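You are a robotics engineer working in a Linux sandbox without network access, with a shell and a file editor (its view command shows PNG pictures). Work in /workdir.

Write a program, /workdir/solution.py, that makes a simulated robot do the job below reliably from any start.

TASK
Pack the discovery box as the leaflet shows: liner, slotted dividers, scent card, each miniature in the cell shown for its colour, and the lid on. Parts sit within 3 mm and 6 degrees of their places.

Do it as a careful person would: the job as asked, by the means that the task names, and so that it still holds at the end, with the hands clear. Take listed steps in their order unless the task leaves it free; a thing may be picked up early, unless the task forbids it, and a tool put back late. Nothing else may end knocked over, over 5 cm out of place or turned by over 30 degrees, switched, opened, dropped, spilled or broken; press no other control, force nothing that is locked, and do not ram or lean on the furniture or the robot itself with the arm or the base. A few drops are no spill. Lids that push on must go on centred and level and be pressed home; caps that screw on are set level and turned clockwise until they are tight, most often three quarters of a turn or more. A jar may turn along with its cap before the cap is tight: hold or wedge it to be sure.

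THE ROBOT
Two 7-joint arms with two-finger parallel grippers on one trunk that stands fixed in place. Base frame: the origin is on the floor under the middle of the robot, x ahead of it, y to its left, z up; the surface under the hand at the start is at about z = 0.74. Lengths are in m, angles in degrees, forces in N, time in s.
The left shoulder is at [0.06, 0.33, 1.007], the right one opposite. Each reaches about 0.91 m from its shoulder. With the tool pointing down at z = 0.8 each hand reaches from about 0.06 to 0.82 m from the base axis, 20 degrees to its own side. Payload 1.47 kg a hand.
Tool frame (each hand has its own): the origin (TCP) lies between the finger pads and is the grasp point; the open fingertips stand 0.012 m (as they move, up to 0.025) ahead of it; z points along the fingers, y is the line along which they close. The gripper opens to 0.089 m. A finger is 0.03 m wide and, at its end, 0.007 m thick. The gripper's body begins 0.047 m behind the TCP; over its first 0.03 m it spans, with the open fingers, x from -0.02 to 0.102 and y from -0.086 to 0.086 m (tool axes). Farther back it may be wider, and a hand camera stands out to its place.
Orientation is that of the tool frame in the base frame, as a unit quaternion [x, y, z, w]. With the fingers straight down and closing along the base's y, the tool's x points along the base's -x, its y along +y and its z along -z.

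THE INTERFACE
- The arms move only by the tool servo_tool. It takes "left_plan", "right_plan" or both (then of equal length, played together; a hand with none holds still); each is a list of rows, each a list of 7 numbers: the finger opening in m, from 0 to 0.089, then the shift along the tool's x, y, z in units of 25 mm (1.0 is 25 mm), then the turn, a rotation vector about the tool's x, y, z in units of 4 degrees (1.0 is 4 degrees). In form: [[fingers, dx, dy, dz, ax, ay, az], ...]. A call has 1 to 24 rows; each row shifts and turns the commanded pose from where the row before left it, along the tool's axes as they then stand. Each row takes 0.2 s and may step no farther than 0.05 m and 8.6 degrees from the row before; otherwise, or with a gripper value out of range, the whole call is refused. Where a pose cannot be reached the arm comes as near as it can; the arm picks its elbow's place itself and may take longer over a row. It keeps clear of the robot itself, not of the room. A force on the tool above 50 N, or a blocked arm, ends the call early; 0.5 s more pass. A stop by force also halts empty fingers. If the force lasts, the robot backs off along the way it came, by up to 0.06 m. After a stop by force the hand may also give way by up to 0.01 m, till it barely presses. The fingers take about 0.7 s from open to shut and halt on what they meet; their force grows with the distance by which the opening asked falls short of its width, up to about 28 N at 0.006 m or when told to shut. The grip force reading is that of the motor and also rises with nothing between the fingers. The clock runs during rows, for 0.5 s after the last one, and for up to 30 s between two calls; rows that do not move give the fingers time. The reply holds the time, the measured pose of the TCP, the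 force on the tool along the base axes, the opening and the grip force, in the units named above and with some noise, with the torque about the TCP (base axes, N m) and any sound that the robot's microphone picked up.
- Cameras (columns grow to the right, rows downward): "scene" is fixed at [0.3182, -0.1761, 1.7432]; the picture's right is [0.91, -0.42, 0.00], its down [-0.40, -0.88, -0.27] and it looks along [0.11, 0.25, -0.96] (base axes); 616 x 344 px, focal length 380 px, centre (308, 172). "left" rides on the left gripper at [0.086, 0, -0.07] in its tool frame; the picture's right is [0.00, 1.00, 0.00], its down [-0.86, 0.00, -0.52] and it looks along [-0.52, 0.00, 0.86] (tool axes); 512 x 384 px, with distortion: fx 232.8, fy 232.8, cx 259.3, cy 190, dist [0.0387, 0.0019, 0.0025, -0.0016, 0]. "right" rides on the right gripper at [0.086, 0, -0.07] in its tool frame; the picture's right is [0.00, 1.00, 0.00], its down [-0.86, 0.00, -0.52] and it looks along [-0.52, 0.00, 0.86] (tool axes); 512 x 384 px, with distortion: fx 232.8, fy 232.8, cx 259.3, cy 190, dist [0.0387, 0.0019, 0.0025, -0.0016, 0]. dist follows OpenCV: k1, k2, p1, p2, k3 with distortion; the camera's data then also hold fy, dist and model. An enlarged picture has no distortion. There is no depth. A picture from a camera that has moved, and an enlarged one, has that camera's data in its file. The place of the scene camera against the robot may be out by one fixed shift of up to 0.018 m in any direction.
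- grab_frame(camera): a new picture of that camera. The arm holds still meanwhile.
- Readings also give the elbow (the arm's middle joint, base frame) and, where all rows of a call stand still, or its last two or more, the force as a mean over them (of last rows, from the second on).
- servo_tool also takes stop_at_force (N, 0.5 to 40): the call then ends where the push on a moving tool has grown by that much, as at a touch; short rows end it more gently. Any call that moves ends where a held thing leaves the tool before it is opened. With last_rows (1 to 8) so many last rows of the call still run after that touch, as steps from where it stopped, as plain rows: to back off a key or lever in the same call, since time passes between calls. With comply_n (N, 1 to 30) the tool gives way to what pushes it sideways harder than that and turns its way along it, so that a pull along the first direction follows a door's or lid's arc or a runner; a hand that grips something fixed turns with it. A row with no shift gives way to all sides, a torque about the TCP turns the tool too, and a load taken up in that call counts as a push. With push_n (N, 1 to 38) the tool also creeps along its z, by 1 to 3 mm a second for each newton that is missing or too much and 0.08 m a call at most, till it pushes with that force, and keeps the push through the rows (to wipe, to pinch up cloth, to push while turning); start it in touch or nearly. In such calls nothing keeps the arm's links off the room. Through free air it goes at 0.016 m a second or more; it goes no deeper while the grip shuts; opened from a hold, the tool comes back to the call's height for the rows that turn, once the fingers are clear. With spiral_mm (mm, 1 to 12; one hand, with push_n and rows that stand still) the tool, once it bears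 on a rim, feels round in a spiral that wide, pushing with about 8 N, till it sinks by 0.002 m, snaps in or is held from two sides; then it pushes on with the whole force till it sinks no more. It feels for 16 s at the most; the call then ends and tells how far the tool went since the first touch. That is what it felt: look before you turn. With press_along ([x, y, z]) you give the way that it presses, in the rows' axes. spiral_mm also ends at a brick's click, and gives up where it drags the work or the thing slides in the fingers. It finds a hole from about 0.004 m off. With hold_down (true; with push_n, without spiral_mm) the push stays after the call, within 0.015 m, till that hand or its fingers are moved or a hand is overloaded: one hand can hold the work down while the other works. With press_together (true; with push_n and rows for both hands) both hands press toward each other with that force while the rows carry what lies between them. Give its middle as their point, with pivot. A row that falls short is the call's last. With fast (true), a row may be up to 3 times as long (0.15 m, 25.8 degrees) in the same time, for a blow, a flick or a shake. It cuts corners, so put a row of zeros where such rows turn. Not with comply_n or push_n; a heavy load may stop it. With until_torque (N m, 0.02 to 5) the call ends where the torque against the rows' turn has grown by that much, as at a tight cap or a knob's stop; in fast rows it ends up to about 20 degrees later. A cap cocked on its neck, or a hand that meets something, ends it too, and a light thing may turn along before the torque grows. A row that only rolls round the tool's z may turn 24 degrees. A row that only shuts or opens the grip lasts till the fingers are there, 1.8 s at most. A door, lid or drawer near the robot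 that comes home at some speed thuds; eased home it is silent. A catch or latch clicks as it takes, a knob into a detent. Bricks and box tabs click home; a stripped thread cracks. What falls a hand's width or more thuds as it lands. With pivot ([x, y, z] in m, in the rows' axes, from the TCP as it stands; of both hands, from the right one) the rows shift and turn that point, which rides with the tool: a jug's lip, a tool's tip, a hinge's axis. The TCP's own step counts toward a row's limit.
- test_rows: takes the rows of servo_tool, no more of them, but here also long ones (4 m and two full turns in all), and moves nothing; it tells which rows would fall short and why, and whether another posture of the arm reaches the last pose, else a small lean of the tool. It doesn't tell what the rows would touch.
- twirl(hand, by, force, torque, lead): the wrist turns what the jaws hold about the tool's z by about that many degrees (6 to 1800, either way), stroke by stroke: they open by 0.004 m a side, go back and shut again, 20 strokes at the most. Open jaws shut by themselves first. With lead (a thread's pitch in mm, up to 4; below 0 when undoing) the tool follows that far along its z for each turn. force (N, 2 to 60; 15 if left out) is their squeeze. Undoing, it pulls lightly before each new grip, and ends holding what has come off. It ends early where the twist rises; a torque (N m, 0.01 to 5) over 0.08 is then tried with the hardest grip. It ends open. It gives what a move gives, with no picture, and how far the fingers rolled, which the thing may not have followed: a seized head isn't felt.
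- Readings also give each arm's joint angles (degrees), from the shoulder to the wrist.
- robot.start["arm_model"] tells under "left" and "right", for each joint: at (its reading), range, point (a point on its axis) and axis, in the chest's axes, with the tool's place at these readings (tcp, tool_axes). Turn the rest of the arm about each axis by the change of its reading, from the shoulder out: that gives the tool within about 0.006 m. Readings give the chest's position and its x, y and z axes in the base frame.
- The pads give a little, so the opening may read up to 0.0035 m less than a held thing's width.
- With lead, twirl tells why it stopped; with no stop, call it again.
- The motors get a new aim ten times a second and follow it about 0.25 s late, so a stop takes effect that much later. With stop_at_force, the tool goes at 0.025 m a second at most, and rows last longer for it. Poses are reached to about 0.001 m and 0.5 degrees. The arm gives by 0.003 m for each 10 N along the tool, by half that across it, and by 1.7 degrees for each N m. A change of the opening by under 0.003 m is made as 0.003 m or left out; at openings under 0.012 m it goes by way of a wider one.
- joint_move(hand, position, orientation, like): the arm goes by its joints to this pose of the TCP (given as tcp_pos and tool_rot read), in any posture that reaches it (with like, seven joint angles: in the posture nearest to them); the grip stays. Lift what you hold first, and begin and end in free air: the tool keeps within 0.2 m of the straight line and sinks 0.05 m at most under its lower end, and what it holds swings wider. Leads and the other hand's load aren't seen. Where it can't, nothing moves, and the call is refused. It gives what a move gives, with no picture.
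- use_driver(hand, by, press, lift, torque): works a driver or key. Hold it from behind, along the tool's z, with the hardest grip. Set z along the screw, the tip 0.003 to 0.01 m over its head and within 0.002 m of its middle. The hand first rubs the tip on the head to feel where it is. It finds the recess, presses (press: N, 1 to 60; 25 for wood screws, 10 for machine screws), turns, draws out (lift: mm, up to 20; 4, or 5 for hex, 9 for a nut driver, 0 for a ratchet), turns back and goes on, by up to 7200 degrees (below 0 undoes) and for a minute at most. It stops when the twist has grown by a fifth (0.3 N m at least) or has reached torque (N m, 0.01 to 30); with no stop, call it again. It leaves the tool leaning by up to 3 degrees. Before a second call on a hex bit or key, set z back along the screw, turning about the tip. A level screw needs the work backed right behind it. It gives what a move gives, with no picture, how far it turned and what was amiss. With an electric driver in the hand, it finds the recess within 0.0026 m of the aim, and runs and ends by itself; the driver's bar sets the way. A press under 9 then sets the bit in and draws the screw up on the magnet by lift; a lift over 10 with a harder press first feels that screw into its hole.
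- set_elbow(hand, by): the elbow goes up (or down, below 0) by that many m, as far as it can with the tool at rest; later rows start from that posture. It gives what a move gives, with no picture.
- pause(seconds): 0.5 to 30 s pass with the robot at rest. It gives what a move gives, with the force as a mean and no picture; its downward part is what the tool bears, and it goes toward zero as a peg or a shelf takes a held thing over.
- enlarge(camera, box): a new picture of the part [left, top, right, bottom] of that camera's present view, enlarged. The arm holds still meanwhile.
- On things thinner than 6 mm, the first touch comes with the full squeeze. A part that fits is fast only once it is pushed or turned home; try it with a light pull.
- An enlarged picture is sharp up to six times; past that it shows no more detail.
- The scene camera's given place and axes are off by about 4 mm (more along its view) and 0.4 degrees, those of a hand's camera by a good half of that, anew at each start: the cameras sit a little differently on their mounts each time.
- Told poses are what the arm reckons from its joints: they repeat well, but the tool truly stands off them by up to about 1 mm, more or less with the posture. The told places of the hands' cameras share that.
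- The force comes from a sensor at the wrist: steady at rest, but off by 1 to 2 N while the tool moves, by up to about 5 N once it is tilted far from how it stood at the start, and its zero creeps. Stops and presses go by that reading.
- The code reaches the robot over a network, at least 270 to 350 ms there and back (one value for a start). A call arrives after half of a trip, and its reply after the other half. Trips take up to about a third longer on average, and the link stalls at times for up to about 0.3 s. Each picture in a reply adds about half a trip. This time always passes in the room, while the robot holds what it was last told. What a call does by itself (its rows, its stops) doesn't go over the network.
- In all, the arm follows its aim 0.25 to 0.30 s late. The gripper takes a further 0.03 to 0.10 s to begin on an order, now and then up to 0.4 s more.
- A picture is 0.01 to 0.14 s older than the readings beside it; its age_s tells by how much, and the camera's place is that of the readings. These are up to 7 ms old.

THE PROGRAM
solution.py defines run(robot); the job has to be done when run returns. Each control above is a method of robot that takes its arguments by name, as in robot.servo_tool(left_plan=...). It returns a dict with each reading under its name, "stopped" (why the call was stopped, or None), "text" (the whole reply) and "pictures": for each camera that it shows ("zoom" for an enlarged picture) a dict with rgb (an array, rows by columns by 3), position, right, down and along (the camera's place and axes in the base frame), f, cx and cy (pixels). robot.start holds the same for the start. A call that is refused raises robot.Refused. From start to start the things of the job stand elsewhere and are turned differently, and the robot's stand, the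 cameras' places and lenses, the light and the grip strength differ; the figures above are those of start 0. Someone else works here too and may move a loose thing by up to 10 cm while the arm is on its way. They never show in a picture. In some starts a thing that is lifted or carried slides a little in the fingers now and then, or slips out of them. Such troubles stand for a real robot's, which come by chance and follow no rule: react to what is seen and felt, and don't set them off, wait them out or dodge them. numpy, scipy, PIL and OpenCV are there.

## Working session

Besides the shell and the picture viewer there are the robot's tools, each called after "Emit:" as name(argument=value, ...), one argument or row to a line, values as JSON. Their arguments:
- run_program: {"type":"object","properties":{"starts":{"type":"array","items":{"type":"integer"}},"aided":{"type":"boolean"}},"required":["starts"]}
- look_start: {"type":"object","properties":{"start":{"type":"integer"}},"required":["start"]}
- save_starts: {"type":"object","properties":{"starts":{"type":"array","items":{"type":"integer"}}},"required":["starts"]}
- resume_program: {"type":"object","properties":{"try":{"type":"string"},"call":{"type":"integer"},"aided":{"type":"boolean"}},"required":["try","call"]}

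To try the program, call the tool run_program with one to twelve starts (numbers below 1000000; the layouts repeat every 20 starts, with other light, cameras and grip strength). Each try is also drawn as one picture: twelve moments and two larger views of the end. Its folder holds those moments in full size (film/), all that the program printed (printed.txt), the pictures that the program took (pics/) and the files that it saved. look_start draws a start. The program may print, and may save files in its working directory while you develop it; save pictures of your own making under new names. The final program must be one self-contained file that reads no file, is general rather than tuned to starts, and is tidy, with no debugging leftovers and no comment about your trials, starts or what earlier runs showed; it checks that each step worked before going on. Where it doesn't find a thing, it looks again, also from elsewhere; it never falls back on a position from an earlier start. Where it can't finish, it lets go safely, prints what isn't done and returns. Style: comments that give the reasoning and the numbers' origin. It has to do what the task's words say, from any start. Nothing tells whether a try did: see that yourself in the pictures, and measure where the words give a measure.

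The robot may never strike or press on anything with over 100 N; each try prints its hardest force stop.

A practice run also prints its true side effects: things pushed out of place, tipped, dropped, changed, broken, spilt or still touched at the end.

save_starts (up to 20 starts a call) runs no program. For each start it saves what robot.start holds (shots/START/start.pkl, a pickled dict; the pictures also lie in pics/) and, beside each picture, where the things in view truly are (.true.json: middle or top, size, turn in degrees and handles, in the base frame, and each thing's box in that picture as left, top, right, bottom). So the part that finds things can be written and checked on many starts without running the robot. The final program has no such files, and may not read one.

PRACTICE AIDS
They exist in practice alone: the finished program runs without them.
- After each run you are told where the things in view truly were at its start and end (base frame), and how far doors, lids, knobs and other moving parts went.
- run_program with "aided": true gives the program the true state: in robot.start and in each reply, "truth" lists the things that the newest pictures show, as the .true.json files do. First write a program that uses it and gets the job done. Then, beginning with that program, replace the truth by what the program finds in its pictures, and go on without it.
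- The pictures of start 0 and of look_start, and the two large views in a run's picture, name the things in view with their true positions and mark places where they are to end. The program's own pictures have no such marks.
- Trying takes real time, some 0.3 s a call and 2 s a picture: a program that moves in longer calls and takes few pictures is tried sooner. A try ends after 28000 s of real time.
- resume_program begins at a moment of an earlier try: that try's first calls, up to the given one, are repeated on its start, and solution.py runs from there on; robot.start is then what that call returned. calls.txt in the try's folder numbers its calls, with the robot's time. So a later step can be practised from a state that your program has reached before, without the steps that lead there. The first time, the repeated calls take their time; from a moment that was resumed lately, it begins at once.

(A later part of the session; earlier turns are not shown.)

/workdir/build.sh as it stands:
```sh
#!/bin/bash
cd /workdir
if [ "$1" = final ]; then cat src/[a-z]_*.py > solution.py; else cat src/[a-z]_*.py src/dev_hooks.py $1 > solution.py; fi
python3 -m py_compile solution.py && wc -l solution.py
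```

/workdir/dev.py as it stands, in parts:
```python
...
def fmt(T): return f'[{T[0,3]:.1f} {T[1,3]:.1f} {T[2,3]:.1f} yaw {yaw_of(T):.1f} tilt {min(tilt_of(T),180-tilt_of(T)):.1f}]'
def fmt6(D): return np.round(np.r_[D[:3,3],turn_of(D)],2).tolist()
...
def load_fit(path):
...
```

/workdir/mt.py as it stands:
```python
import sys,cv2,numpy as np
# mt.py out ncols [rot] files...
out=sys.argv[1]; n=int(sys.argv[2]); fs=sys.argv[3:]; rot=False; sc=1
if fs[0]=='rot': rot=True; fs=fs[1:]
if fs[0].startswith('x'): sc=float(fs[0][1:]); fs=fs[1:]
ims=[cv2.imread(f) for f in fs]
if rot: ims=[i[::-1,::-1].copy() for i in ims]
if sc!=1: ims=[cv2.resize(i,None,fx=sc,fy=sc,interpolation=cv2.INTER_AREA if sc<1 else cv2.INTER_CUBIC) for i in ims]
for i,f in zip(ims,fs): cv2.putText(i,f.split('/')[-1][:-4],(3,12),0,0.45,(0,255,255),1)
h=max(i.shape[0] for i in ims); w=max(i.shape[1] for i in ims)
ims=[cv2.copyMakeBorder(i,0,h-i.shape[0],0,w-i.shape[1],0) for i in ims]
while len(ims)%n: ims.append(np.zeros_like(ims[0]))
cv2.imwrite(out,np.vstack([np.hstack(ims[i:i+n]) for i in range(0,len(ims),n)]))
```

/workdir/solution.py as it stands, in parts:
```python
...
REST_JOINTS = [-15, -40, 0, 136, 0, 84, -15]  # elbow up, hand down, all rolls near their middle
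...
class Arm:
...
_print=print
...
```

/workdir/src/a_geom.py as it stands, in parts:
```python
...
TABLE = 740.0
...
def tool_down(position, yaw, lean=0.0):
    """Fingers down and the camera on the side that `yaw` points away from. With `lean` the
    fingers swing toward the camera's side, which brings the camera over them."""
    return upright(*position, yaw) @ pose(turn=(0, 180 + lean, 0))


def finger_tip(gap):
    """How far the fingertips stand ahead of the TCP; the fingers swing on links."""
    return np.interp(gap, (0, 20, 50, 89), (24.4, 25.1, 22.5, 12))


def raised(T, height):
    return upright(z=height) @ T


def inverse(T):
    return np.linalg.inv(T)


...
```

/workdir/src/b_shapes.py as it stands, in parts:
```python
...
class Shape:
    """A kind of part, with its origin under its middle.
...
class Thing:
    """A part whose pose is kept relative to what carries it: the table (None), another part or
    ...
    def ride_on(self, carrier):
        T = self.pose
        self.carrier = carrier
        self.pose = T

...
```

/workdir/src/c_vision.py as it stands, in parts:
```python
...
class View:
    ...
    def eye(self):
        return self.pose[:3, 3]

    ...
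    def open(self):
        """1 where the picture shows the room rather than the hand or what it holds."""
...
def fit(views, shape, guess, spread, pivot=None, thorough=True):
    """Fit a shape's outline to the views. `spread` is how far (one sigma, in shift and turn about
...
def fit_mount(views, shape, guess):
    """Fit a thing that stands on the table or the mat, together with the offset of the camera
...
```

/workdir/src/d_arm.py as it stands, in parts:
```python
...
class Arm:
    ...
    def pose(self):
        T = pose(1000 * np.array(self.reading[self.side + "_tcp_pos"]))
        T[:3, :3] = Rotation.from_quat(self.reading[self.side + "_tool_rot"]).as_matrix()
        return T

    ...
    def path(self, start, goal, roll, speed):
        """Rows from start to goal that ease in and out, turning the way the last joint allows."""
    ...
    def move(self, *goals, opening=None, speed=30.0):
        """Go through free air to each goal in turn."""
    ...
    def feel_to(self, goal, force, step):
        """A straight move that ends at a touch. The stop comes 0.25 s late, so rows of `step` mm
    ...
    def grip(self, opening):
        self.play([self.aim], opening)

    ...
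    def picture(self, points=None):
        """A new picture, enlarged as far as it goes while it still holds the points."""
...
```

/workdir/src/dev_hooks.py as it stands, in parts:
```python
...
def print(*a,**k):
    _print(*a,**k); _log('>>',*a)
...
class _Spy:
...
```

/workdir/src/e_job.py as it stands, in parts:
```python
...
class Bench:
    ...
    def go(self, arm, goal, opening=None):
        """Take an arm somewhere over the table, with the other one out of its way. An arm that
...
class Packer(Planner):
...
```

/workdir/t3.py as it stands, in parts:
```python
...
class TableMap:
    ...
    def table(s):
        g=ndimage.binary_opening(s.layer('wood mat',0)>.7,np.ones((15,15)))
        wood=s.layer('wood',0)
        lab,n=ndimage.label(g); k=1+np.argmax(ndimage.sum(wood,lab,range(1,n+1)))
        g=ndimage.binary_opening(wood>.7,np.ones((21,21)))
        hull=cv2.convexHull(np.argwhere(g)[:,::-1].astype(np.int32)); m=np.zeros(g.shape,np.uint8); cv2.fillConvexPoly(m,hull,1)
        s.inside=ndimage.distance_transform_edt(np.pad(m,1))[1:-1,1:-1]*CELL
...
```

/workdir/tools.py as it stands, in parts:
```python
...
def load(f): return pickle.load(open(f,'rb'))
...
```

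```bash
cd /workdir && grep -H "mount" runs/017_start*/log.txt | sed 's/runs.017_//; s/log.txt: *//; s/d=\[[^]]*\]//' ; sed -n 34,60p runs/017_start310/calls.txt | cut -c1-260; python3 mt.py v/a.png 1 runs/017_start310/fits/005_Liner.jpg runs/017_start310/fits/007_Liner.jpg
```

```text
start305/fit003 Lid m=0.99 n=262 [396.0 -244.9 740.2 yaw 87.8 tilt 0.1]  mount 5 [1.09, -0.14, -0.59]
start305/fit005 Liner m=0.97 n=221 [631.6 224.9 741.7 yaw 47.5 tilt 0.9]  mount 5 [0.73, 0.1, -5.06]
start308/fit003 Lid m=0.98 n=261 [426.9 -313.7 740.7 yaw 130.6 tilt 0.2]  mount 5 [-1.69, -0.34, -1.01]
start308/fit005 Liner m=1.00 n=219 [591.3 212.0 740.2 yaw 150.5 tilt 0.3]  mount 5 [0.67, 0.21, -1.98]
start310/fit003 Lid m=0.95 n=261 [493.9 -347.4 740.5 yaw 156.0 tilt 0.1]  mount 5 [0.98, -0.14, -2.34]
start310/fit005 Liner m=0.82 n=224 [644.2 151.7 738.0 yaw -83.6 tilt 0.1]  mount 5 [-1.27, -0.56, -2.29]
start310/fit007 Liner m=0.75 n=224 [644.4 151.8 741.7 yaw -83.6 tilt 0.2]  mount 5 [-1.41, 1.33, -5.53]
start313/fit003 Lid m=0.97 n=262 [349.2 -218.9 740.3 yaw 80.9 tilt 0.3]  mount 4 [-0.8, -0.07, 0.24]
start313/fit005 Liner m=1.00 n=221 [556.6 253.2 740.5 yaw -71.9 tilt 0.1]  mount 5 [-2.97, -0.37, 3.08]
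start314/fit003 Lid m=0.92 n=262 [371.3 -75.4 740.2 yaw 174.1 tilt 0.1]  mount 5 [0.95, -0.79, -2.33]
start314/fit005 Liner m=1.00 n=216 [620.7 269.0 740.8 yaw 82.3 tilt 0.3]  mount 5 [0.02, 0.14, 2.55]
start315/fit003 Lid m=0.95 n=264 [346.5 -285.1 740.5 yaw 148.7 tilt 0.1]  mount 5 [-1.04, -1.71, -3.43]
start315/fit005 Liner m=1.00 n=219 [694.3 238.3 740.3 yaw 94.7 tilt 0.1]  mount 5 [0.41, 0.21, -3.25]
start316/fit004 Lid m=1.00 n=262 [456.1 -184.5 741.8 yaw 96.6 tilt 0.9]  mount 5 [0.85, 4.07, -0.88]
start316/fit006 Liner m=1.00 n=216 [653.8 213.2 740.5 yaw -174.7 tilt 0.2]  mount 5 [1.41, 1.6, -1.63]
start317/fit003 Lid m=0.99 n=261 [465.3 -148.0 740.7 yaw 14.1 tilt 0.2]  mount 5 [1.65, 2.06, -0.03]
start317/fit005 Liner m=0.97 n=221 [593.8 317.1 740.8 yaw 173.3 tilt 0.2]  mount 5 [-0.46, -0.6, -0.43]
34 111.0 s enlarge
35 118.3 s servo_tool
36 124.4 s joint_move
37 128.8 s servo_tool
38 129.1 s enlarge
39 135.5 s servo_tool
40 136.6 s servo_tool
41 136.8 s enlarge
42 142.7 s servo_tool
43 147.1 s servo_tool
44 147.4 s enlarge
45 153.2 s servo_tool
46 157.5 s servo_tool
47 157.8 s enlarge
48 162.8 s servo_tool
49 163.1 s enlarge
50 167.7 s servo_tool
51 172.5 s servo_tool
52 177.4 s servo_tool
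53 182.1 s servo_tool
54 187.1 s joint_move
55 191.7 s servo_tool
56 192.1 s enlarge
57 198.4 s servo_tool
58 199.4 s servo_tool
59 199.8 s enlarge
60 205.6 s servo_tool
```

View /workdir/v/a.png

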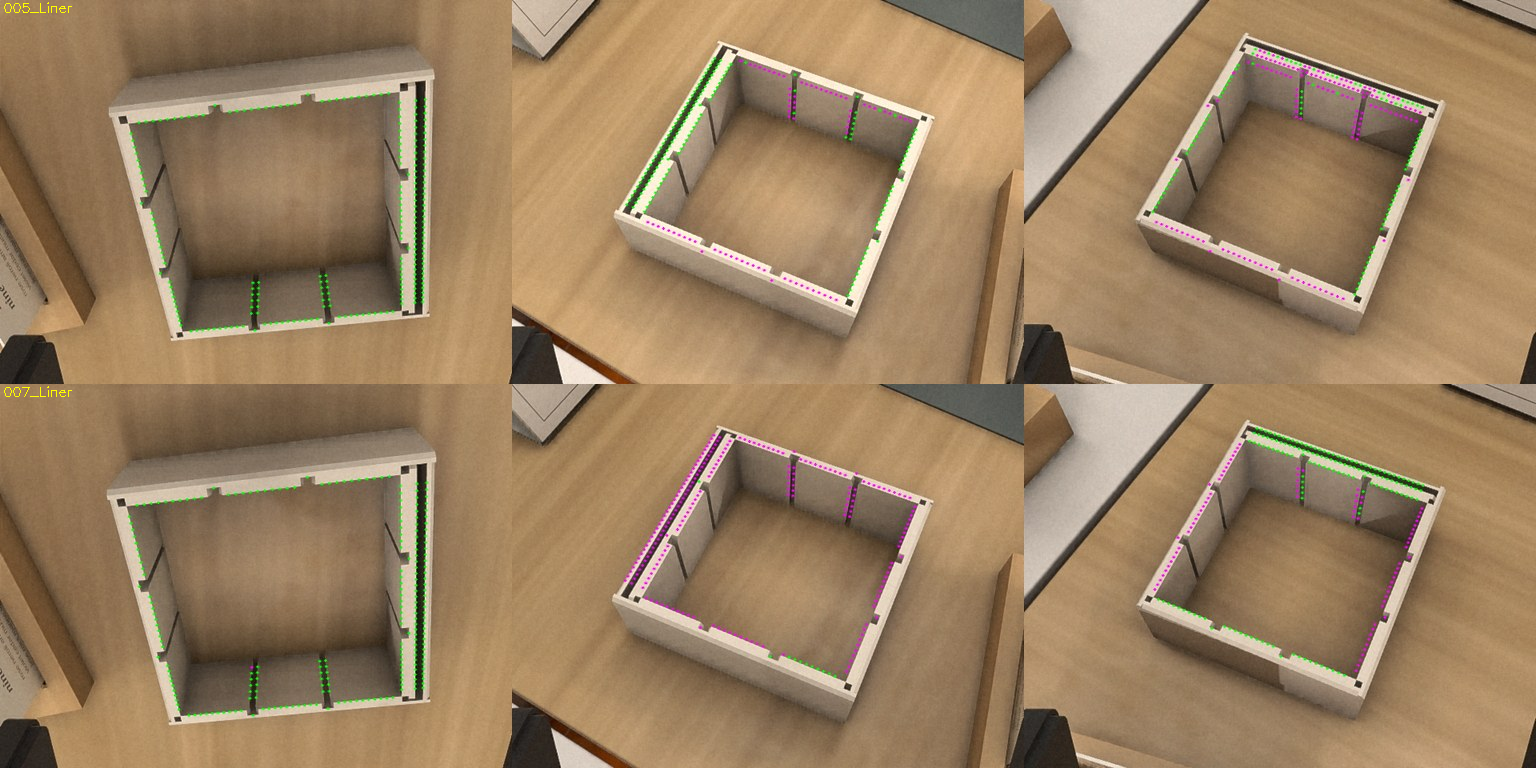

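```bash
cd /workdir && cat dev.py | head -60; cat t22.py
```

```text
import json,glob,sys,os,pickle,time
_src=''.join(open(f).read() for f in sorted(glob.glob('src/[a-z]_*.py')))
exec(compile(_src,'solution','exec'))
def load_pic(png):
    d=json.load(open(png[:-4]+'.json')); d['rgb']=cv2.imread(png)[:,:,::-1].copy(); return d
def truth_of(layout):
    return json.load(open(f'shots/{layout}/pics/000_scene.true.json'))['things']
def hand_solids(pic,gap=88.8):
    # tool pose from the told camera pose
    axes=np.column_stack([pic[k] for k in ('right','down','along')]); C=np.eye(4); C[:3,:3]=axes; C[:3,3]=1000*np.array(pic['position'])
    M=np.eye(4); M[:3,:3]=Rotation.from_matrix(np.array([[0,1,0],[-.857,0,-.515],[-.515,0,.857]]).T).as_matrix(); M[:3,3]=(86,0,-70)
    class A: pass
    a=A(); a.gap=gap; a.pose=C@inverse(M); return Arm.solids(a)
def survey_views(layout):
    fs=sorted(f for f in glob.glob(f'sv/{layout}/*.png') if '/000_' not in f)
    return [View(p,solids=hand_solids(p)) for p in map(load_pic,fs)]
def overlay(view,shape,T,im=None):
    if im is None: im=view.rgb[:,:,::-1].copy()
    e=Edges(view,shape,T,1.5)
    if e.count:
        sc=max(0.5,2*e.pixel)
        off,found=e.nearest(sc)
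        for u,o,f in zip(view.project(e.points),off,found):
            cv2.circle(im,tuple((u*16).astype(int).tolist()),12,(0,255,0) if f and abs(o)<0.6*sc else (255,0,255),-1,cv2.LINE_AA,4)
    return im
def fmt(T): return f'[{T[0,3]:.1f} {T[1,3]:.1f} {T[2,3]:.1f} yaw {yaw_of(T):.1f} tilt {min(tilt_of(T),180-tilt_of(T)):.1f}]'
def fmt6(D): return np.round(np.r_[D[:3,3],turn_of(D)],2).tolist()
def grid(ims,n,out='v/a.png',scale=1):
    h=max(i.shape[0] for i in ims); w=max(i.shape[1] for i in ims)
    ims=[cv2.copyMakeBorder(i,0,h-i.shape[0],0,w-i.shape[1],0) for i in ims]
    while len(ims)%n: ims.append(np.zeros_like(ims[0]))
    im=np.vstack([np.hstack(ims[i:i+n]) for i in range(0,len(ims),n)])
    cv2.imwrite(out,im if scale==1 else cv2.resize(im,None,fx=scale,fy=scale,interpolation=cv2.INTER_AREA))
def load_fit(path):
    d=pickle.load(open(path,'rb')); vs=[]
    for w in d['views']:
        T=w['told']; pic=dict(rgb=cv2.imdecode(w['rgb'],1),f=w['focal'][0],fy=w['focal'][1],cx=w['centre'][0],cy=w['centre'][1],position=T[:3,3]/1000,right=T[:3,0],down=T[:3,1],along=T[:3,2])
        v=View(pic,solids=w['solids'],wood=w.get('wood',180*WOOD)); v.pose=w['pose'].copy(); vs.append(v)
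    a=d['attrs']; nm=d['shape']
    if nm=='Plate': sh=CARD if a['length']==85 else BLACK_DIVIDER if a['colour']=='black' else YELLOW_DIVIDER
    elif nm=='Miniature': sh=Miniature(a['colour'])
    elif nm=='Rack': 
        b=Bench(type('R',(),dict(start=pickle.load(open('shots/0/start.pkl','rb'))))); sh=b.rack.shape
        for t in b.plates[:5-a['n']]: t.carrier=None
    else: sh=globals()[nm]()
    d['views']=vs; d['shape']=sh
    return d
from dev import *
def one(f):
    if os.path.getsize(f)<150000: return
    d=load_fit(f)
    if len(d['views'])!=4: return
    for v in d['views']: v.pose=v.told.copy()
    vs=d['views']; g=d['guess']
    r=fit_mount(vs,d['shape'],g)
    up=[int(round(np.degrees(np.arcsin(-v.told[2,1])))) for v in vs]
    return f"{f[5:8]}{f.split('/')[1][-3:]} {type(d['shape']).__name__[:3]} m={r.matched:.2f} z={r.pose[2,3]:.1f} {np.round(fmt6(inverse(vs[0].told)@vs[0].pose)[:3],1).tolist()} {''.join('+' if u>0 else '-' for u in up)}"
import multiprocessing as mp
fs=sorted(f for f in glob.glob('runs/01[46]*/fits/0[01]*.pkl') if any(k in f for k in('Lid','Box','Liner')))
rs=[r for r in mp.Pool(2).map(one,fs) if r]
for i in range(0,len(rs),2): print(' | '.join(r.ljust(52) for r in rs[i:i+2]))
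```

```bash
cd /workdir && cat > t23.py <<'EOF'
from dev import *
for f in ('runs/017_start310/fits/005_Liner.pkl','runs/017_start310/fits/007_Liner.pkl','runs/017_start316/fits/004_Lid.pkl','runs/017_start305/fits/005_Liner.pkl'):
    d=load_fit(f); vs=d['views']
    for v in vs: v.pose=v.told.copy()
    print(f, fmt(d['guess']),[t['centre'] for t in d['truth'] if t['name'] in('liner','lid')])
    for v in vs:
        a=fit([v],d['shape'],d['guess'],(3,3,3,1,1,1.5)); b=fit([v],d['shape'],d['guess'],(5,5,5,1,1,1.5))
        print('  ',fmt(a.pose),f'{a.matched:.2f}',fmt(b.pose),f'{b.matched:.2f}',v.told[:3,2].round(2),v.told[:3,1].round(2))
EOF
python3 t23.py
```

```text
runs/017_start310/fits/005_Liner.pkl [642.9 150.4 736.7 yaw -83.5 tilt 0.3] []
   [642.9 150.4 736.6 yaw -83.5 tilt 0.3] 1.00 [642.9 150.4 736.6 yaw -83.5 tilt 0.3] 1.00 [-0.52  0.   -0.85] [-0.85 -0.    0.52]
   [644.1 154.0 736.1 yaw -83.6 tilt 0.2] 1.00 [644.1 154.0 736.1 yaw -83.5 tilt 0.2] 1.00 [ 0.26  0.45 -0.86] [0.43 0.74 0.52]
   [645.6 150.0 736.3 yaw -83.5 tilt 0.1] 1.00 [645.6 150.0 736.3 yaw -83.5 tilt 0.1] 1.00 [ 0.   -0.52 -0.86] [-0.01 -0.86  0.52]
   [643.6 148.1 735.4 yaw -83.5 tilt 0.3] 1.00 [643.7 148.1 735.3 yaw -83.5 tilt 0.3] 1.00 [ 0.2  -0.34 -0.92] [-0.46  0.79 -0.4 ]
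   [648.5 150.9 737.4 yaw -83.5 tilt 0.1] 1.00 [648.5 150.9 737.3 yaw -83.5 tilt 0.1] 1.00 [ 0.35  0.2  -0.92] [-0.8  -0.46 -0.4 ]
runs/017_start310/fits/007_Liner.pkl [642.7 150.3 736.4 yaw -83.6 tilt 0.3] []
   [642.7 150.3 736.3 yaw -83.6 tilt 0.2] 1.00 [642.6 150.3 736.3 yaw -83.6 tilt 0.3] 1.00 [-0.52  0.   -0.85] [-0.85  0.    0.52]
   [644.0 153.9 736.2 yaw -83.5 tilt 0.2] 1.00 [644.0 154.0 736.1 yaw -83.5 tilt 0.2] 1.00 [ 0.26  0.45 -0.86] [0.43 0.74 0.52]
   [645.8 150.2 736.2 yaw -83.6 tilt 0.1] 1.00 [645.8 150.2 736.2 yaw -83.6 tilt 0.1] 1.00 [-0.01 -0.52 -0.86] [-0.   -0.86  0.52]
   [643.8 148.1 735.3 yaw -83.5 tilt 0.3] 1.00 [643.8 148.1 735.3 yaw -83.5 tilt 0.3] 1.00 [ 0.21 -0.35 -0.91] [-0.46  0.79 -0.41]
   [648.3 150.7 737.4 yaw -83.5 tilt 0.0] 1.00 [648.4 150.8 737.4 yaw -83.5 tilt 0.0] 1.00 [ 0.35  0.2  -0.91] [-0.79 -0.46 -0.4 ]
runs/017_start316/fits/004_Lid.pkl [459.1 -182.2 739.4 yaw 96.7 tilt 1.4] []
   [459.1 -182.2 739.4 yaw 96.7 tilt 1.4] 1.00 [459.1 -182.2 739.4 yaw 96.7 tilt 1.4] 1.00 [-0.45 -0.26 -0.86] [-0.74 -0.43  0.52]
   [456.5 -188.0 738.9 yaw 96.7 tilt 0.9] 1.00 [456.5 -188.0 738.9 yaw 96.7 tilt 0.9] 1.00 [-0.    0.52 -0.85] [-0.    0.85  0.52]
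   [454.1 -181.4 739.2 yaw 96.7 tilt 1.2] 1.00 [454.1 -181.4 739.2 yaw 96.7 tilt 1.2] 1.00 [ 0.26 -0.45 -0.86] [ 0.43 -0.74  0.52]
   [458.3 -180.9 742.6 yaw 96.5 tilt 1.0] 0.99 [458.3 -180.9 742.6 yaw 96.5 tilt 1.0] 0.99 [ 0.2   0.35 -0.92] [-0.46 -0.79 -0.4 ]
   [458.2 -187.9 743.1 yaw 96.6 tilt 0.9] 1.00 [458.2 -187.9 743.1 yaw 96.6 tilt 0.9] 1.00 [ 0.2  -0.35 -0.91] [-0.45  0.79 -0.41]
runs/017_start305/fits/005_Liner.pkl [629.6 226.8 737.2 yaw 47.6 tilt 1.0] []
   [629.6 226.9 737.1 yaw 47.6 tilt 1.0] 1.00 [629.6 226.9 737.1 yaw 47.6 tilt 1.0] 1.00 [-0.45  0.25 -0.86] [-0.74  0.43  0.52]
   [631.0 222.3 737.2 yaw 47.6 tilt 1.2] 1.00 [631.0 222.3 737.1 yaw 47.6 tilt 1.2] 1.00 [-0.   -0.52 -0.86] [-0.   -0.86  0.52]
   [633.5 226.7 737.3 yaw 47.6 tilt 0.8] 1.00 [633.5 226.7 737.3 yaw 47.6 tilt 0.8] 1.00 [ 0.26  0.45 -0.85] [0.42 0.74 0.52]
   [632.6 226.1 737.0 yaw 47.4 tilt 1.1] 1.00 [632.6 226.2 737.0 yaw 47.4 tilt 1.2] 1.00 [ 0.35  0.2  -0.91] [-0.79 -0.45 -0.41]
   [633.5 223.7 737.6 yaw 47.5 tilt 0.8] 1.00 [633.5 223.7 737.5 yaw 47.5 tilt 0.9] 1.00 [ 0.2  -0.35 -0.92] [-0.46  0.79 -0.4 ]
```

```bash
cd /workdir && cat > t23.py <<'EOF'
from dev import *
def one(f):
    if os.path.getsize(f)<150000: return
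    d=load_fit(f); vs=d['views']
    if len(vs)<4: return
    for v in vs: v.pose=v.told.copy()
    alone=[fit([v],d['shape'],d['guess'],(3,3,3,1,1,1.5)) for v in vs]
    good=[(v,r.pose) for v,r in zip(vs,alone) if r.matched>0.7]
    if len(good)<3: return f+' few'
    rows=[np.hstack([np.eye(3),-v.pose[:3,:3]]) for v,_ in good]+[np.eye(6)[3:]/3.5,np.eye(6)[2:3]/0.7]
    vals=[T[:3,3] for _,T in good]+[np.zeros(3),[(TABLE+1)/0.7]]
    A=np.vstack(rows); b=np.concatenate(vals); s=np.linalg.lstsq(A,b,rcond=None)[0]
    res=np.linalg.norm((A@s-b)[:3*len(good)].reshape(-1,3),axis=1)
    r=fit_mount(vs,d['shape'],d['guess']); m=np.array(fmt6(inverse(vs[0].told)@vs[0].pose)[:3])
    return f"{f[5:8]}{f.split('/')[1][-3:]} {type(d['shape']).__name__[:3]} {len(good)}/{len(vs)} min{min(a.matched for a in alone):.2f} LS{s[3:].round(1)} res{res.max():.1f} | m={r.matched:.2f} d={(m-s[3:]).round(1)}"
import multiprocessing as mp
fs=sorted(f for f in glob.glob('runs/01[67]*/fits/0[01]*.pkl') if any(k in f for k in('Lid','Box','Liner')))
for r in mp.Pool(2).map(one,fs):
    if r: print(r)
EOF
python3 t23.py
```

```text
016203 Box 4/4 min0.93 LS[ 0.3 -1.7 -2.8] res3.6 | m=0.79 d=[-0.3  0.4 -1.6]
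016203 Lid 4/4 min0.93 LS[ 0.3 -1.5 -1.7] res0.7 | m=0.97 d=[-0.1 -0.5  0.2]
016203 Lin 4/4 min1.00 LS[-2.3  0.6 -0.6] res0.2 | m=1.00 d=[ 0.1  0.  -0. ]
016204 Box 4/4 min0.91 LS[-2.1 -1.6  2. ] res1.7 | m=0.88 d=[0.6 0.4 0.5]
016204 Lin 4/4 min1.00 LS[ 0.1  3.5 -1.2] res0.7 | m=0.93 d=[-0.3  0.4 -0.5]
016204 Box 4/4 min0.97 LS[-0.3  3.  -0.2] res1.4 | m=0.96 d=[-0.2  0.4 -0.5]
016204 Lid 4/4 min0.97 LS[ 0.9  2.7 -1.1] res0.5 | m=0.98 d=[-0.2  0.4 -0.2]
016205 Box 4/4 min0.89 LS[-1.1 -1.4  4.1] res1.8 | m=0.91 d=[ 0.2  0.7 -0.8]
016205 Lin 4/4 min1.00 LS[-1.5 -1.5 -1.2] res0.3 | m=1.00 d=[ 0.2  0.3 -0.6]
016205 Box 4/4 min0.88 LS[-1.6 -1.4 -1.2] res2.6 | m=0.94 d=[ 0.2  0.1 -0.4]
016205 Lin 4/4 min0.99 LS[-1.5 -1.6 -1.1] res0.3 | m=1.00 d=[-0.   0.1 -0.2]
016205 Box 4/4 min0.88 LS[-1.5 -1.7 -0.8] res1.0 | m=0.94 d=[ 0.1  0.4 -0.8]
016205 Lid 4/4 min0.98 LS[-1.6 -1.4 -2.2] res0.6 | m=0.99 d=[ 0.2 -0.2  0. ]
016205 Lin 4/4 min1.00 LS[-1.5 -1.6 -1.2] res0.3 | m=1.00 d=[-0.1 -0.1 -0.1]
016205 Box 4/4 min0.91 LS[-1.6 -1.6 -0.9] res1.8 | m=0.93 d=[ 0.2 -0.1 -1. ]
016207 Lid 4/4 min0.92 LS[ 0.6  0.4 -0.7] res0.4 | m=0.95 d=[ 0.  -0.6 -0.3]
016207 Lin 4/4 min1.00 LS[ 1.  -0.2  3. ] res0.3 | m=1.00 d=[-0.4 -0.3  0.2]
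016208 Box 4/4 min0.92 LS[ 0.4 -0.1 -0.6] res1.4 | m=0.92 d=[-0.1  0.3 -0.4]
016208 Lin 4/4 min1.00 LS[-1.8  1.5  4.3] res0.6 | m=1.00 d=[ 0.1 -0.8  0.9]
016208 Box 4/4 min0.87 LS[-1.5  0.3  5.6] res1.3 | m=0.91 d=[-0.   0.5  0.9]
016208 Lin 4/4 min0.99 LS[-1.6  1.5  4.2] res0.3 | m=1.00 d=[-0.  -0.5  0.5]
016208 Box 4/4 min0.87 LS[-1.6  0.2  5.5] res1.4 | m=0.92 d=[-0.1  0.4  0.8]
016208 Lid 4/4 min0.87 LS[-1.6  1.2  3.9] res0.7 | m=0.90 d=[-0.6 -0.2  0.1]
016209 Lid 4/4 min0.93 LS[-1.3  1.2  1.5] res0.3 | m=0.98 d=[ 0.  -0.6 -0.5]
016209 Lin 4/4 min1.00 LS[1.4 1.  0.6] res0.3 | m=1.00 d=[-0.3 -0.6  0.1]
016210 Lid 4/4 min0.97 LS[0.8 0.1 5.5] res0.4 | m=0.98 d=[-0.  -0.2 -0.2]
016210 Box 4/4 min0.90 LS[ 0.9 -1.2  5.8] res1.5 | m=0.94 d=[-0.1  0.7  1.4]
016210 Lid 4/4 min0.95 LS[0.8 0.1 5.4] res0.6 | m=0.99 d=[-0.1 -0.2  0. ]
016210 Box 4/4 min0.93 LS[ 0.8 -1.1  6. ] res1.5 | m=0.93 d=[-0.1  0.6  1. ]
016210 Lin 4/4 min1.00 LS[-1.5 -0.5  4.5] res0.3 | m=1.00 d=[ 0.  -0.1 -0.1]
016211 Lin 4/4 min1.00 LS[-0.1  1.6  0.5] res0.4 | m=0.97 d=[ 0.  -0.1  0.3]
016211 Lin 4/4 min1.00 LS[-1.4  1.2 -3.4] res0.3 | m=1.00 d=[0.1 0.  0.1]
017305 Lid 5/5 min0.97 LS[ 1.2  0.2 -0.4] res0.7 | m=0.99 d=[-0.1 -0.3 -0.1]
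017305 Lin 5/5 min1.00 LS[ 0.7 -0.2 -4.3] res0.7 | m=0.97 d=[ 0.   0.3 -0.7]
017308 Lid 5/5 min0.96 LS[-1.8 -0.3 -0.9] res0.5 | m=0.98 d=[ 0.1 -0.1 -0.2]
017308 Lin 5/5 min1.00 LS[ 0.8  0.  -2.3] res0.5 | m=1.00 d=[-0.1  0.2  0.3]
017310 Lid 5/5 min0.91 LS[ 0.7  0.3 -2.3] res0.7 | m=0.95 d=[ 0.3 -0.4 -0.1]
017310 Lin 5/5 min1.00 LS[-1.7  0.8 -4.8] res1.5 | m=0.82 d=[ 0.5 -1.4  2.5]
017310 Lin 5/5 min1.00 LS[-1.8  0.9 -4.8] res1.4 | m=0.75 d=[ 0.4  0.5 -0.7]
017313 Lid 4/4 min0.94 LS[-0.9  0.1  0. ] res0.7 | m=0.97 d=[ 0.1 -0.2  0.2]
017313 Lin 5/5 min0.99 LS[-3.1 -0.2  2.7] res0.4 | m=1.00 d=[ 0.1 -0.1  0.4]
017314 Lid 5/5 min0.89 LS[ 1.5 -0.2 -2.4] res0.9 | m=0.92 d=[-0.6 -0.6  0.1]
017314 Lin 5/5 min1.00 LS[0.1 0.2 2.3] res0.7 | m=1.00 d=[-0.1 -0.1  0.2]
017315 Lid 5/5 min0.91 LS[-1.1 -1.5 -3.3] res1.0 | m=0.95 d=[ 0.  -0.2 -0.2]
017315 Lin 5/5 min1.00 LS[ 0.1  0.3 -3.5] res0.4 | m=1.00 d=[ 0.3 -0.1  0.2]
017316 Lid 5/5 min0.99 LS[0.2 4.2 0.1] res0.5 | m=1.00 d=[ 0.6 -0.1 -1. ]
017316 Lin 5/5 min1.00 LS[ 0.8  1.8 -1.7] res0.4 | m=1.00 d=[ 0.6 -0.2  0.1]
017317 Lid 5/5 min0.96 LS[1.2 2.3 0.1] res0.5 | m=0.99 d=[ 0.5 -0.2 -0.1]
017317 Lin 5/5 min1.00 LS[-0.3 -0.6 -0.3] res0.7 | m=0.97 d=[-0.2  0.  -0.2]
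```

```bash
cd /workdir && cp solution.py old/sol_017.py && cat > exp4.py <<'EOF'

def run(robot):
    a=Arm(robot,'left'); _print(a.joints,fmt(a.pose))
    q=list(Rotation.from_matrix(a.rest[:3,:3]).as_quat())
    for d in ((0,0,0),(0,0,100),(100,0,0),(0,100,0),(150,0,100),(0,-150,100)):
        try:
            r=robot.joint_move(hand='left',position=list((a.rest[:3,3]+d)/1000),like=REST_JOINTS,orientation=q)
            _print(d,'ok',r['left_joint angles'],r['text'][:300]); break
        except robot.Refused as e: _print(d,str(e)[:300])
EOF
./build.sh exp4.py
```

```text
1952 solution.py
```

Emit:
resume_program(
  try="017_start310",
  call=50,
)

```text
start 310: the program crashed; ended at 168 s after 0 calls; force stops 0; side effects: none; picture: runs/018_start310/film.png
truly, at the start (base frame, m): discovery box middle [0.512, -0.085, 0.757], turned 175.0 degrees; grooved liner middle [0.647, 0.151, 0.76], turned -83.0 degrees; black divider middle [0.408, 0.115, 0.77], turned -76.0 degrees; yellow divider middle [0.467, 0.129, 0.77], turned -76.0 degrees; black divider middle [0.437, 0.122, 0.77], turned -76.0 degrees; yellow divider middle [0.496, 0.136, 0.77], turned -76.0 degrees; scent card middle [0.525, 0.143, 0.773], turned -76.0 degrees; red miniature middle [0.671, -0.259, 0.768], turned -121.0 degrees; orange miniature middle [0.826, -0.417, 0.768], turned -124.0 degrees; yellow miniature middle [0.659, -0.035, 0.77], turned -72.0 degrees; green miniature middle [0.417, -0.219, 0.768], turned 129.0 degrees; teal miniature middle [0.495, -0.219, 0.768], turned 113.0 degrees; blue miniature middle [0.77, -0.14, 0.768], turned -170.0 degrees; purple miniature middle [0.643, -0.489, 0.768], turned 138.0 degrees; pink miniature middle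 [0.709, -0.151, 0.769], turned -108.0 degrees; white miniature middle [0.774, -0.333, 0.768], turned 170.0 degrees
truly, at the end (base frame, m): discovery box middle [0.512, -0.085, 0.757], turned 175.0 degrees; grooved liner middle [0.647, 0.151, 0.76], turned -83.0 degrees; black divider middle [0.408, 0.115, 0.77], turned -76.0 degrees; yellow divider middle [0.467, 0.129, 0.77], turned -76.0 degrees; black divider middle [0.437, 0.122, 0.77], turned -76.0 degrees; yellow divider middle [0.496, 0.136, 0.77], turned -76.0 degrees; scent card middle [0.525, 0.143, 0.773], turned -76.0 degrees; red miniature middle [0.671, -0.259, 0.768], turned -121.0 degrees; orange miniature middle [0.826, -0.417, 0.768], turned -124.0 degrees; yellow miniature middle [0.659, -0.035, 0.77], turned -72.0 degrees; green miniature middle [0.417, -0.219, 0.768], turned 129.0 degrees; teal miniature middle [0.495, -0.219, 0.768], turned 113.0 degrees; blue miniature middle [0.77, -0.14, 0.768], turned -170.0 degrees; purple miniature middle [0.643, -0.489, 0.768], turned 138.0 degrees; pink miniature middle [0.709, -0.151, 0.769], turned -108.0 degrees; white miniature middle [0.774, -0.333, 0.768], turned 170.0 degrees
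Traceback (most recent call last):
  File "solution.py", line 1946, in run
    a=Arm(robot,'left'); _print(a.joints,fmt(a.pose))
  File "solution.py", line 930, in __init__
    self.lens = View(robot.start["pictures"][side])
                     ~~~~~~~~~~~~~~~~~~~~~~~^^^^^^
KeyError: 'left'
```

```bash
cd /workdir && cat > exp4.py <<'EOF'

def run(robot):
    s=robot.start; _print(s['left_joint angles'],s['left_tcp_pos'],s['left_tool_rot'])
    rest=tool_down((330,400,1060),180)
    q=list(Rotation.from_matrix(rest[:3,:3]).as_quat())
    for d in ((0,0,0),(0,0,100),(100,0,0),(0,100,0),(150,0,100),(0,-150,100)):
        try:
            r=robot.joint_move(hand='left',position=list((rest[:3,3]+d)/1000),like=REST_JOINTS,orientation=q)
            _print(d,'ok',r['left_joint angles'],r['text'][:100]); break
        except robot.Refused as e: _print(d,str(e)[:300])
EOF
./build.sh exp4.py
```

```text
1953 solution.py
```

Emit:
resume_program(
  try="017_start310",
  call=50,
)

```text
start 310: the program ran to its end; ended at 173 s after 1 calls; force stops 0; side effects: none; picture: runs/019_start310/film.png
truly, at the start (base frame, m): discovery box middle [0.512, -0.085, 0.757], turned 175.0 degrees; grooved liner middle [0.647, 0.151, 0.76], turned -83.0 degrees; black divider middle [0.408, 0.115, 0.77], turned -76.0 degrees; yellow divider middle [0.467, 0.129, 0.77], turned -76.0 degrees; black divider middle [0.437, 0.122, 0.77], turned -76.0 degrees; yellow divider middle [0.496, 0.136, 0.77], turned -76.0 degrees; scent card middle [0.525, 0.143, 0.773], turned -76.0 degrees; red miniature middle [0.671, -0.259, 0.768], turned -121.0 degrees; orange miniature middle [0.826, -0.417, 0.768], turned -124.0 degrees; yellow miniature middle [0.659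, -0.035, 0.77], turned -72.0 degrees; green miniature middle [0.417, -0.219, 0.768], turned 129.0 degrees; teal miniature middle [0.495, -0.219, 0.768], turned 113.0 degrees; blue miniature middle [0.77, -0.14, 0.768], turned -170.0 degrees; purple miniature middle [0.643, -0.489, 0.768], turned 138.0 degrees; pink miniature middle [0.709, -0.151, 0.769], turned -108.0 degrees; white miniature middle [0.774, -0.333, 0.768], turned 170.0 degrees
truly, at the end (base frame, m): discovery box middle [0.512, -0.085, 0.757], turned 175.0 degrees; grooved liner middle [0.647, 0.151, 0.76], turned -83.0 degrees; black divider middle [0.408, 0.115, 0.77], turned -76.0 degrees; yellow divider middle [0.467, 0.129, 0.77], turned -76.0 degrees; black divider middle [0.437, 0.122, 0.77], turned -76.0 degrees; yellow divider middle [0.496, 0.136, 0.77], turned -76.0 degrees; scent card middle [0.525, 0.143, 0.773], turned -76.0 degrees; red miniature middle [0.671, -0.259, 0.768], turned -121.0 degrees; orange miniature middle [0.826, -0.417, 0.768], turned -124.0 degrees; yellow miniature middle [0.659, -0.035, 0.77], turned -72.0 degrees; green miniature middle [0.417, -0.219, 0.768], turned 129.0 degrees; teal miniature middle [0.495, -0.219, 0.768], turned 113.0 degrees; blue miniature middle [0.77, -0.14, 0.768], turned -170.0 degrees; purple miniature middle [0.643, -0.489, 0.768], turned 138.0 degrees; pink miniature middle [0.709, -0.151, 0.769], turned -108.0 degrees; white miniature middle [0.774, -0.333, 0.768], turned 170.0 degrees
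[31.8, 71.4, 66.5, 27.8, 105.4, -89.5, -115.5] [0.5386, -0.0354, 0.9077] [0.989, 0.069, 0.131, -0.008]
(0, 0, 0) ok [-15.6, -39.5, 0.6, 135.6, 0.6, 83.9, -15.2] time: 173.1
left_tcp_pos: [0.3296, 0.4003, 1.0601]
left_tool_rot: [1.0, 0.0, 0.0, 0.002]
left_contac
```

```bash
cd /workdir && for s in 305 308 313 314 315 316 317; do echo == $s $(ls runs/017_start$s/*.pkl | xargs -n1 basename); grep -A0 -E "DROP|TRUE|^>>" runs/017_start$s/log.txt | cut -c1-230; tail -1 runs/017_start$s/calls.txt; done; python3 - <<'EOF'
import pickle,glob,numpy as np
for f in sorted(glob.glob('/workdir/runs/017*/plate*.pkl')):
    d=pickle.load(open(f,'rb')); T,e=d['table']; print(f[-22:],T[:2,3].round(),np.degrees(np.arctan2(T[1,0],T[0,0])).round(1),e[1].round())
EOF
```

```text
== 305 plate2.pkl plate4.pkl
DROP first yellow divider at [557.6 81.3 926.5 yaw 87.7 tilt 0.5] k=10/20
TRUE [{'name': 'yellow divider', 'centre': [0.556, 0.162, 0.743], 'size': [0.102, 0.002, 0.036], 'yaw': -62.0, 'tilt': 91, 'foot_top_z': [0.74, 0.745]}]
--
DROP scent card at [580.9 71.8 903.8 yaw 179.5 tilt 0.3] k=21/22
TRUE [{'name': 'scent card', 'centre': [0.581, 0.072, 0.775], 'size': [0.085, 0.001, 0.058], 'yaw': 179.0, 'tilt': 1, 'foot_top_z': [0.746, 0.804]}]
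--
>> Not done: practice over. Not packed: first yellow divider, scent card, red miniature, orange miniature, yellow miniature, green miniature, teal miniature, blue miniature, purple miniature, pink miniature, white miniature, lid.
200 528.4 s servo_tool
== 308 plate1.pkl
DROP second black divider at [597.1 16.9 892.9 yaw 144.7 tilt 0.5] k=15/19
TRUE [{'name': 'black divider', 'centre': [0.59, 0.02, 0.784], 'size': [0.102, 0.002, 0.036], 'yaw': -41.0, 'tilt': 26, 'foot_top_z': [0.746, 0.823]}]
>> Not done: practice over. Not packed: second black divider, first yellow divider, second yellow divider, scent card, red miniature, orange miniature, yellow miniature, green miniature, teal miniature, blue miniature, purple mini
115 320.3 s joint_move
== 313 plate0.pkl
DROP first black divider at [523.5 -17.8 882.7 yaw 156.0 tilt 0.1] k=20/22
TRUE [{'name': 'black divider', 'centre': [0.524, -0.018, 0.764], 'size': [0.102, 0.002, 0.036], 'yaw': -23.0, 'tilt': 0, 'foot_top_z': [0.746, 0.782]}]
>> Not done: practice over. Not packed: first black divider, second black divider, first yellow divider, second yellow divider, scent card, red miniature, orange miniature, yellow miniature, green miniature, teal miniature, blue m
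92 276.0 s servo_tool
== 314 plate0.pkl plate1.pkl
DROP first black divider at [479.5 135.0 924.7 yaw 61.2 tilt 0.2] k=7/17
TRUE [{'name': 'black divider', 'centre': [0.427, 0.221, 0.78], 'size': [0.102, 0.002, 0.036], 'yaw': -119.0, 'tilt': 6, 'foot_top_z': [0.762, 0.798]}]
--
DROP second black divider at [494.4 138.5 926.0 yaw 139.8 tilt 0.2] k=20/42
--
TRUE [{'name': 'black divider', 'centre': [0.469, 0.144, 0.758], 'size': [0.102, 0.002, 0.036], 'yaw': 161.0, 'tilt': 87, 'foot_top_z': [0.74, 0.775]}]
--
>> Not done: the fingers missed the first yellow divider. Not packed: first black divider, second black divider, first yellow divider, second yellow divider, scent card, red miniature, orange miniature, yellow miniature, green min
128 362.5 s servo_tool
== 315 plate1.pkl
DROP second black divider at [528.1 -160.3 925.8 yaw 158.6 tilt 0.6] k=16/22
TRUE [{'name': 'black divider', 'centre': [0.506, -0.149, 0.773], 'size': [0.102, 0.002, 0.036], 'yaw': -23.0, 'tilt': 89, 'foot_top_z': [0.746, 0.8]}]
>> Not done: practice over. Not packed: second black divider, first yellow divider, second yellow divider, scent card, red miniature, orange miniature, yellow miniature, green miniature, teal miniature, blue miniature, purple mini
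122 371.2 s servo_tool
== 316 plate1.pkl plate4.pkl
DROP second black divider at [474.2 88.1 925.1 yaw 103.1 tilt 0.7] k=5/15
TRUE [{'name': 'black divider', 'centre': [0.472, 0.175, 0.776], 'size': [0.102, 0.002, 0.036], 'yaw': -85.0, 'tilt': 7, 'foot_top_z': [0.752, 0.8]}]
--
DROP scent card at [544.3 10.2 905.2 yaw 111.8 tilt 1.6] k=11/14
TRUE [{'name': 'scent card', 'centre': [0.542, 0.017, 0.776], 'size': [0.085, 0.001, 0.058], 'yaw': -68.0, 'tilt': 4, 'foot_top_z': [0.746, 0.805]}]
>> Not done: practice over. Not packed: second black divider, scent card, red miniature, orange miniature, yellow miniature, green miniature, teal miniature, blue miniature, purple miniature, pink miniature, white miniature, lid.
194 497.0 s joint_move
== 317 plate1.pkl
DROP second black divider at [525.9 120.6 882.0 yaw -170.2 tilt 0.5] k=24/26
TRUE [{'name': 'black divider', 'centre': [0.528, 0.12, 0.783], 'size': [0.102, 0.002, 0.036], 'yaw': 10.0, 'tilt': 25, 'foot_top_z': [0.746, 0.821]}]
>> Not done: practice over. Not packed: second black divider, first yellow divider, second yellow divider, scent card, red miniature, orange miniature, yellow miniature, green miniature, teal miniature, blue miniature, purple mini
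125 354.7 s servo_tool
17_start305/plate2.pkl [ 649. -118.] 90.0 [532. 347.   0.]
17_start305/plate4.pkl [ 649. -118.] 90.0 [532. 347.   0.]
17_start308/plate1.pkl [ 646. -166.] 0.0 [346. 484.   0.]
17_start313/plate0.pkl [ 599. -144.] 0.0 [347. 506.   0.]
17_start314/plate0.pkl [ 646. -141.] 90.0 [509. 346.   0.]
17_start314/plate1.pkl [ 646. -141.] 90.0 [509. 346.   0.]
17_start315/plate1.pkl [ 597. -169.] 0.0 [345. 481.   0.]
17_start316/plate1.pkl [ 677. -168.] 90.0 [482. 321.   0.]
17_start316/plate4.pkl [ 677. -168.] 90.0 [482. 321.   0.]
17_start317/plate1.pkl [ 651. -117.] 90.0 [533. 347.   0.]
```

Emit:
save_starts(
  starts=[305,308,313,314,315,316,317],
)

```text
shots/305: start.pkl, pics/000_scene.true.json, pics/000_right.true.json, pics/000_left.true.json
shots/308: start.pkl, pics/000_scene.true.json, pics/000_right.true.json, pics/000_left.true.json
shots/313: start.pkl, pics/000_scene.true.json, pics/000_right.true.json, pics/000_left.true.json
shots/314: start.pkl, pics/000_scene.true.json, pics/000_right.true.json, pics/000_left.true.json
shots/315: start.pkl, pics/000_scene.true.json, pics/000_right.true.json, pics/000_left.true.json
shots/316: start.pkl, pics/000_scene.true.json, pics/000_right.true.json, pics/000_left.true.json
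shots/317: start.pkl, pics/000_scene.true.json, pics/000_right.true.json, pics/000_left.true.json
```

```bash
cd /workdir && for s in 305 308 314 315 316 317; do echo == $s; grep -A8 -E "DROP" runs/017_start$s/log.txt | grep -E " c[0-9]+" | cut -c1-100 | head -4; done; sed -n 128,140p runs/017_start305/calls.txt | tr '\n' ';'
```

```text
== 305
pack second yellow divider  c151
locate rack  c151
pick left second yellow divider  c153 j=[64, -19, -58, 138, -20, 54, 20] [452.9 302.5 904.6 yaw -179
   joint_move [-14.0, -39.4, -0.2, 135.6, -0.3, 83.9, -14.2] [0.3299, 0.3997, 1.06] c192
== 308
   joint_move [-14.1, -39.5, -0.2, 135.6, -0.2, 84.0, -14.5] [0.3298, 0.3996, 1.0603] c115
== 314
locate rack  c94
pick left second black divider  c96 j=[102, 40, -101, 130, 44, 67, -23] [472.4 250.8 904.2 yaw 179.9
   feel l 834>803 short=0.0 err=[0.1, -0.1, 0.7] dF=[-0.2, -0.1, 0.0] gap=10.5 c98
   joint_move [-14.3, -39.4, -0.3, 135.6, 0.0, 83.9, -14.5] [0.3299, 0.3999, 1.06] c110
== 315
== 316
pack first yellow divider  c116
locate rack  c116
pick left first yellow divider  c118 j=[-129, -9, 146, 118, 6, 54, -17] [526.6 179.1 903.9 yaw 150.1
   joint_move [-14.3, -39.6, -0.1, 135.6, -0.2, 84.0, -14.3] [0.3295, 0.3995, 1.0602] c194
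== 317
128 343.2 s enlarge;129 350.0 s servo_tool;130 351.3 s servo_tool;131 354.7 s servo_tool;132 356.0 s servo_tool;133 357.8 s servo_tool;134 362.0 s servo_tool;135 363.8 s servo_tool;136 365.1 s servo_tool;137 366.3 s servo_tool;138 369.1 s servo_tool;139 369.5 s grab_frame;140 373.1 s servo_tool;
```

```bash
cd /workdir && cat > shim.py <<'EOF'

# ======================= practice: take up an earlier try
class _R:
    def __init__(s,r,start): s._r=r; s.start=start; s.Refused=r.Refused
    def __getattr__(s,n): return getattr(s._r,n)
def restore(robot,start,pkl):
    p=Packer(_R(_Spy(robot),pickle.load(open(f'/workdir/shots/{start}/start.pkl','rb'))))
    d=pickle.load(open('/workdir/'+pkl,'rb'))
    for a in p.arms:
        a.reading=robot.start; a.aim=a.pose
    import re
    ms=re.findall(r'mount \d \[(.*?)\]',open('/workdir/'+os.path.dirname(pkl)+'/log.txt').read())
    for a,m in zip((p.right,p.left),ms): a.mount_error=pose([float(v) for v in m.split(',')])
    p.table=Thing('table',Shape(),d['table'][0]); p.table.shape.extent=d['table'][1]; p.bare=d['bare']
    by={t.name:t for t in p.things}
    for t in p.things: t.carrier=None
    for t in p.things:
        t.local=d['things'][t.name][0] if t.name in d['things'] else None
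    for n,(T,c) in d['things'].items():
        if c: by[n].ride_on(by[c])
    p.base=p.liner; p.d=d; p.lost=by[d['name']]
    return p
EOF
cat shim.py > exp4.py; cat >> exp4.py <<'EOF'
def run(robot):
    p=restore(robot,305,'runs/017_start305/plate2.pkl'); a=p.left
    e=np.radians(-62); c=np.array([556,162,741.5])+38*np.array([np.cos(e),np.sin(e),0])
    T=tool_down(c,118)@pose((0,0,-finger_tip(46)))
    p.go(a,raised(T,40),46)
    f0=a.force
    s=a.feel_to(raised(T,6),3,2.5); s=a.feel_to(raised(T,-6),2,0.6); _print('touch',a.pose[2,3]-finger_tip(a.gap),a.force-f0,a.gap)
    a.picture()
    a.grip(0); _print('gripped',a.gap,a.force-f0,a.reading['left_grasp_force'],a.reading['text'][-200:])
    a.picture()
    a.move(raised(a.aim,30)); _print('lifted',a.gap,a.force-f0); a.picture()
    a.move(raised(a.aim,130)); _print('lifted',a.gap,a.force-f0); a.picture()
    _print([t for t in _TRUTH[0] if 'yellow div' in t['name']])
    _print(_CALL)
EOF
./build.sh exp4.py
```

```text
1979 solution.py
```

Emit:
resume_program(
  try="017_start305",
  call=151,
  aided=true,
)

```text
start 305: the program ran to its end; ended at 417 s after 10 calls; force stops 0; side effects: set upper is still touched; picture: runs/021_start305/film.png
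truly, at the start (base frame, m): discovery box middle [0.58, 0.019, 0.757], turned 0.0 degrees; grooved liner middle [0.629, 0.227, 0.761], turned 48.0 degrees; black divider middle [0.364, 0.312, 0.77], turned -99.0 degrees; yellow divider middle [0.424, 0.302, 0.77], turned -99.0 degrees; black divider middle [0.394, 0.307, 0.77], turned -99.0 degrees; yellow divider middle [0.453, 0.298, 0.77], turned -99.0 degrees; scent card middle [0.483, 0.293, 0.773], turned -99.0 degrees; red miniature middle [0.643, -0.112, 0.768], turned 61.0 degrees; orange miniature middle [0.575, -0.302, 0.768], turned 151.0 degrees; yellow miniature middle [0.374, 0.0, 0.768], turned 83.0 degrees; green miniature middle [0.708, 0.087, 0.768], turned -135.0 degrees; teal miniature middle [0.509, -0.202, 0.768], turned 170.0 degrees; blue miniature middle [0.567, -0.359, 0.768], turned 44.0 degrees; purple miniature middle [0.503, 0.146, 0.77], turned -46.0 degrees; pink miniature middle [0.388, -0.062, 0.768], turned 5.0 degrees; white miniature middle [0.484, -0.03, 0.77], turned 8.0 degrees
truly, at the end (base frame, m): discovery box middle [0.58, 0.019, 0.757], turned 0.0 degrees; grooved liner middle [0.58, 0.019, 0.766], turned 0.0 degrees; black divider middle [0.58, 0.032, 0.764], turned 0.0 degrees; yellow divider middle [0.555, 0.163, 0.902], turned -62.0 degrees; black divider middle [0.58, -0.001, 0.764], turned 0.0 degrees; yellow divider middle [0.453, 0.298, 0.77], turned -99.0 degrees; scent card middle [0.483, 0.293, 0.773], turned -99.0 degrees; red miniature middle [0.643, -0.112, 0.768], turned 61.0 degrees; orange miniature middle [0.575, -0.302, 0.768], turned 151.0 degrees; yellow miniature middle [0.374, 0.0, 0.768], turned 83.0 degrees; green miniature middle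 [0.708, 0.087, 0.768], turned -135.0 degrees; teal miniature middle [0.509, -0.202, 0.768], turned 170.0 degrees; blue miniature middle [0.567, -0.359, 0.768], turned 44.0 degrees; purple miniature middle [0.503, 0.146, 0.77], turned -46.0 degrees; pink miniature middle [0.388, -0.062, 0.768], turned 5.0 degrees; white miniature middle [0.484, -0.03, 0.77], turned 8.0 degrees
touch 742.4186666666666 [0.  0.1 0.9] 45.6
gripped 36.0 [-0.5  0.2  3.1] 24.8 lbow: [-0.094, -0.3689, 1.2591]
left joints allow a turn about the tool's z of: [170.0, -250.0]
chest position: [0.0, 0.0, 1.007]
chest axes: [[1.0, 0.0, 0.0001], [0.0, 1.0, 0.0], [-0.0001, 0.0, 1.0]]
lifted 36.0 [ 0.1  0.2 -0.1]
lifted 36.0 [-0.1 -0.1  0.1]
[{'name': 'yellow divider', 'centre': [0.555, 0.163, 0.902], 'size': [0.102, 0.002, 0.036], 'yaw': -62.0, 'tilt': 90, 'foot_top_z': [0.9, 0.904]}, {'name': 'yellow divider', 'centre': [0.453, 0.298, 0.77], 'size': [0.102, 0.002, 0.036], 'yaw': -99.0, 'tilt': 0, 'foot_top_z': [0.752, 0.788]}]
[10]
```

```bash
cd /workdir && ls runs/021_start305/pics/ | head -20; python3 mt.py v/a.png 2 $(ls runs/021_start305/pics/*left.png | tail -4)
```

```text
186_zoom.json
186_zoom.png
190_left.json
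190_left.png
192_left.json
192_left.png
194_left.json
194_left.png
197_left.json
197_left.png
```

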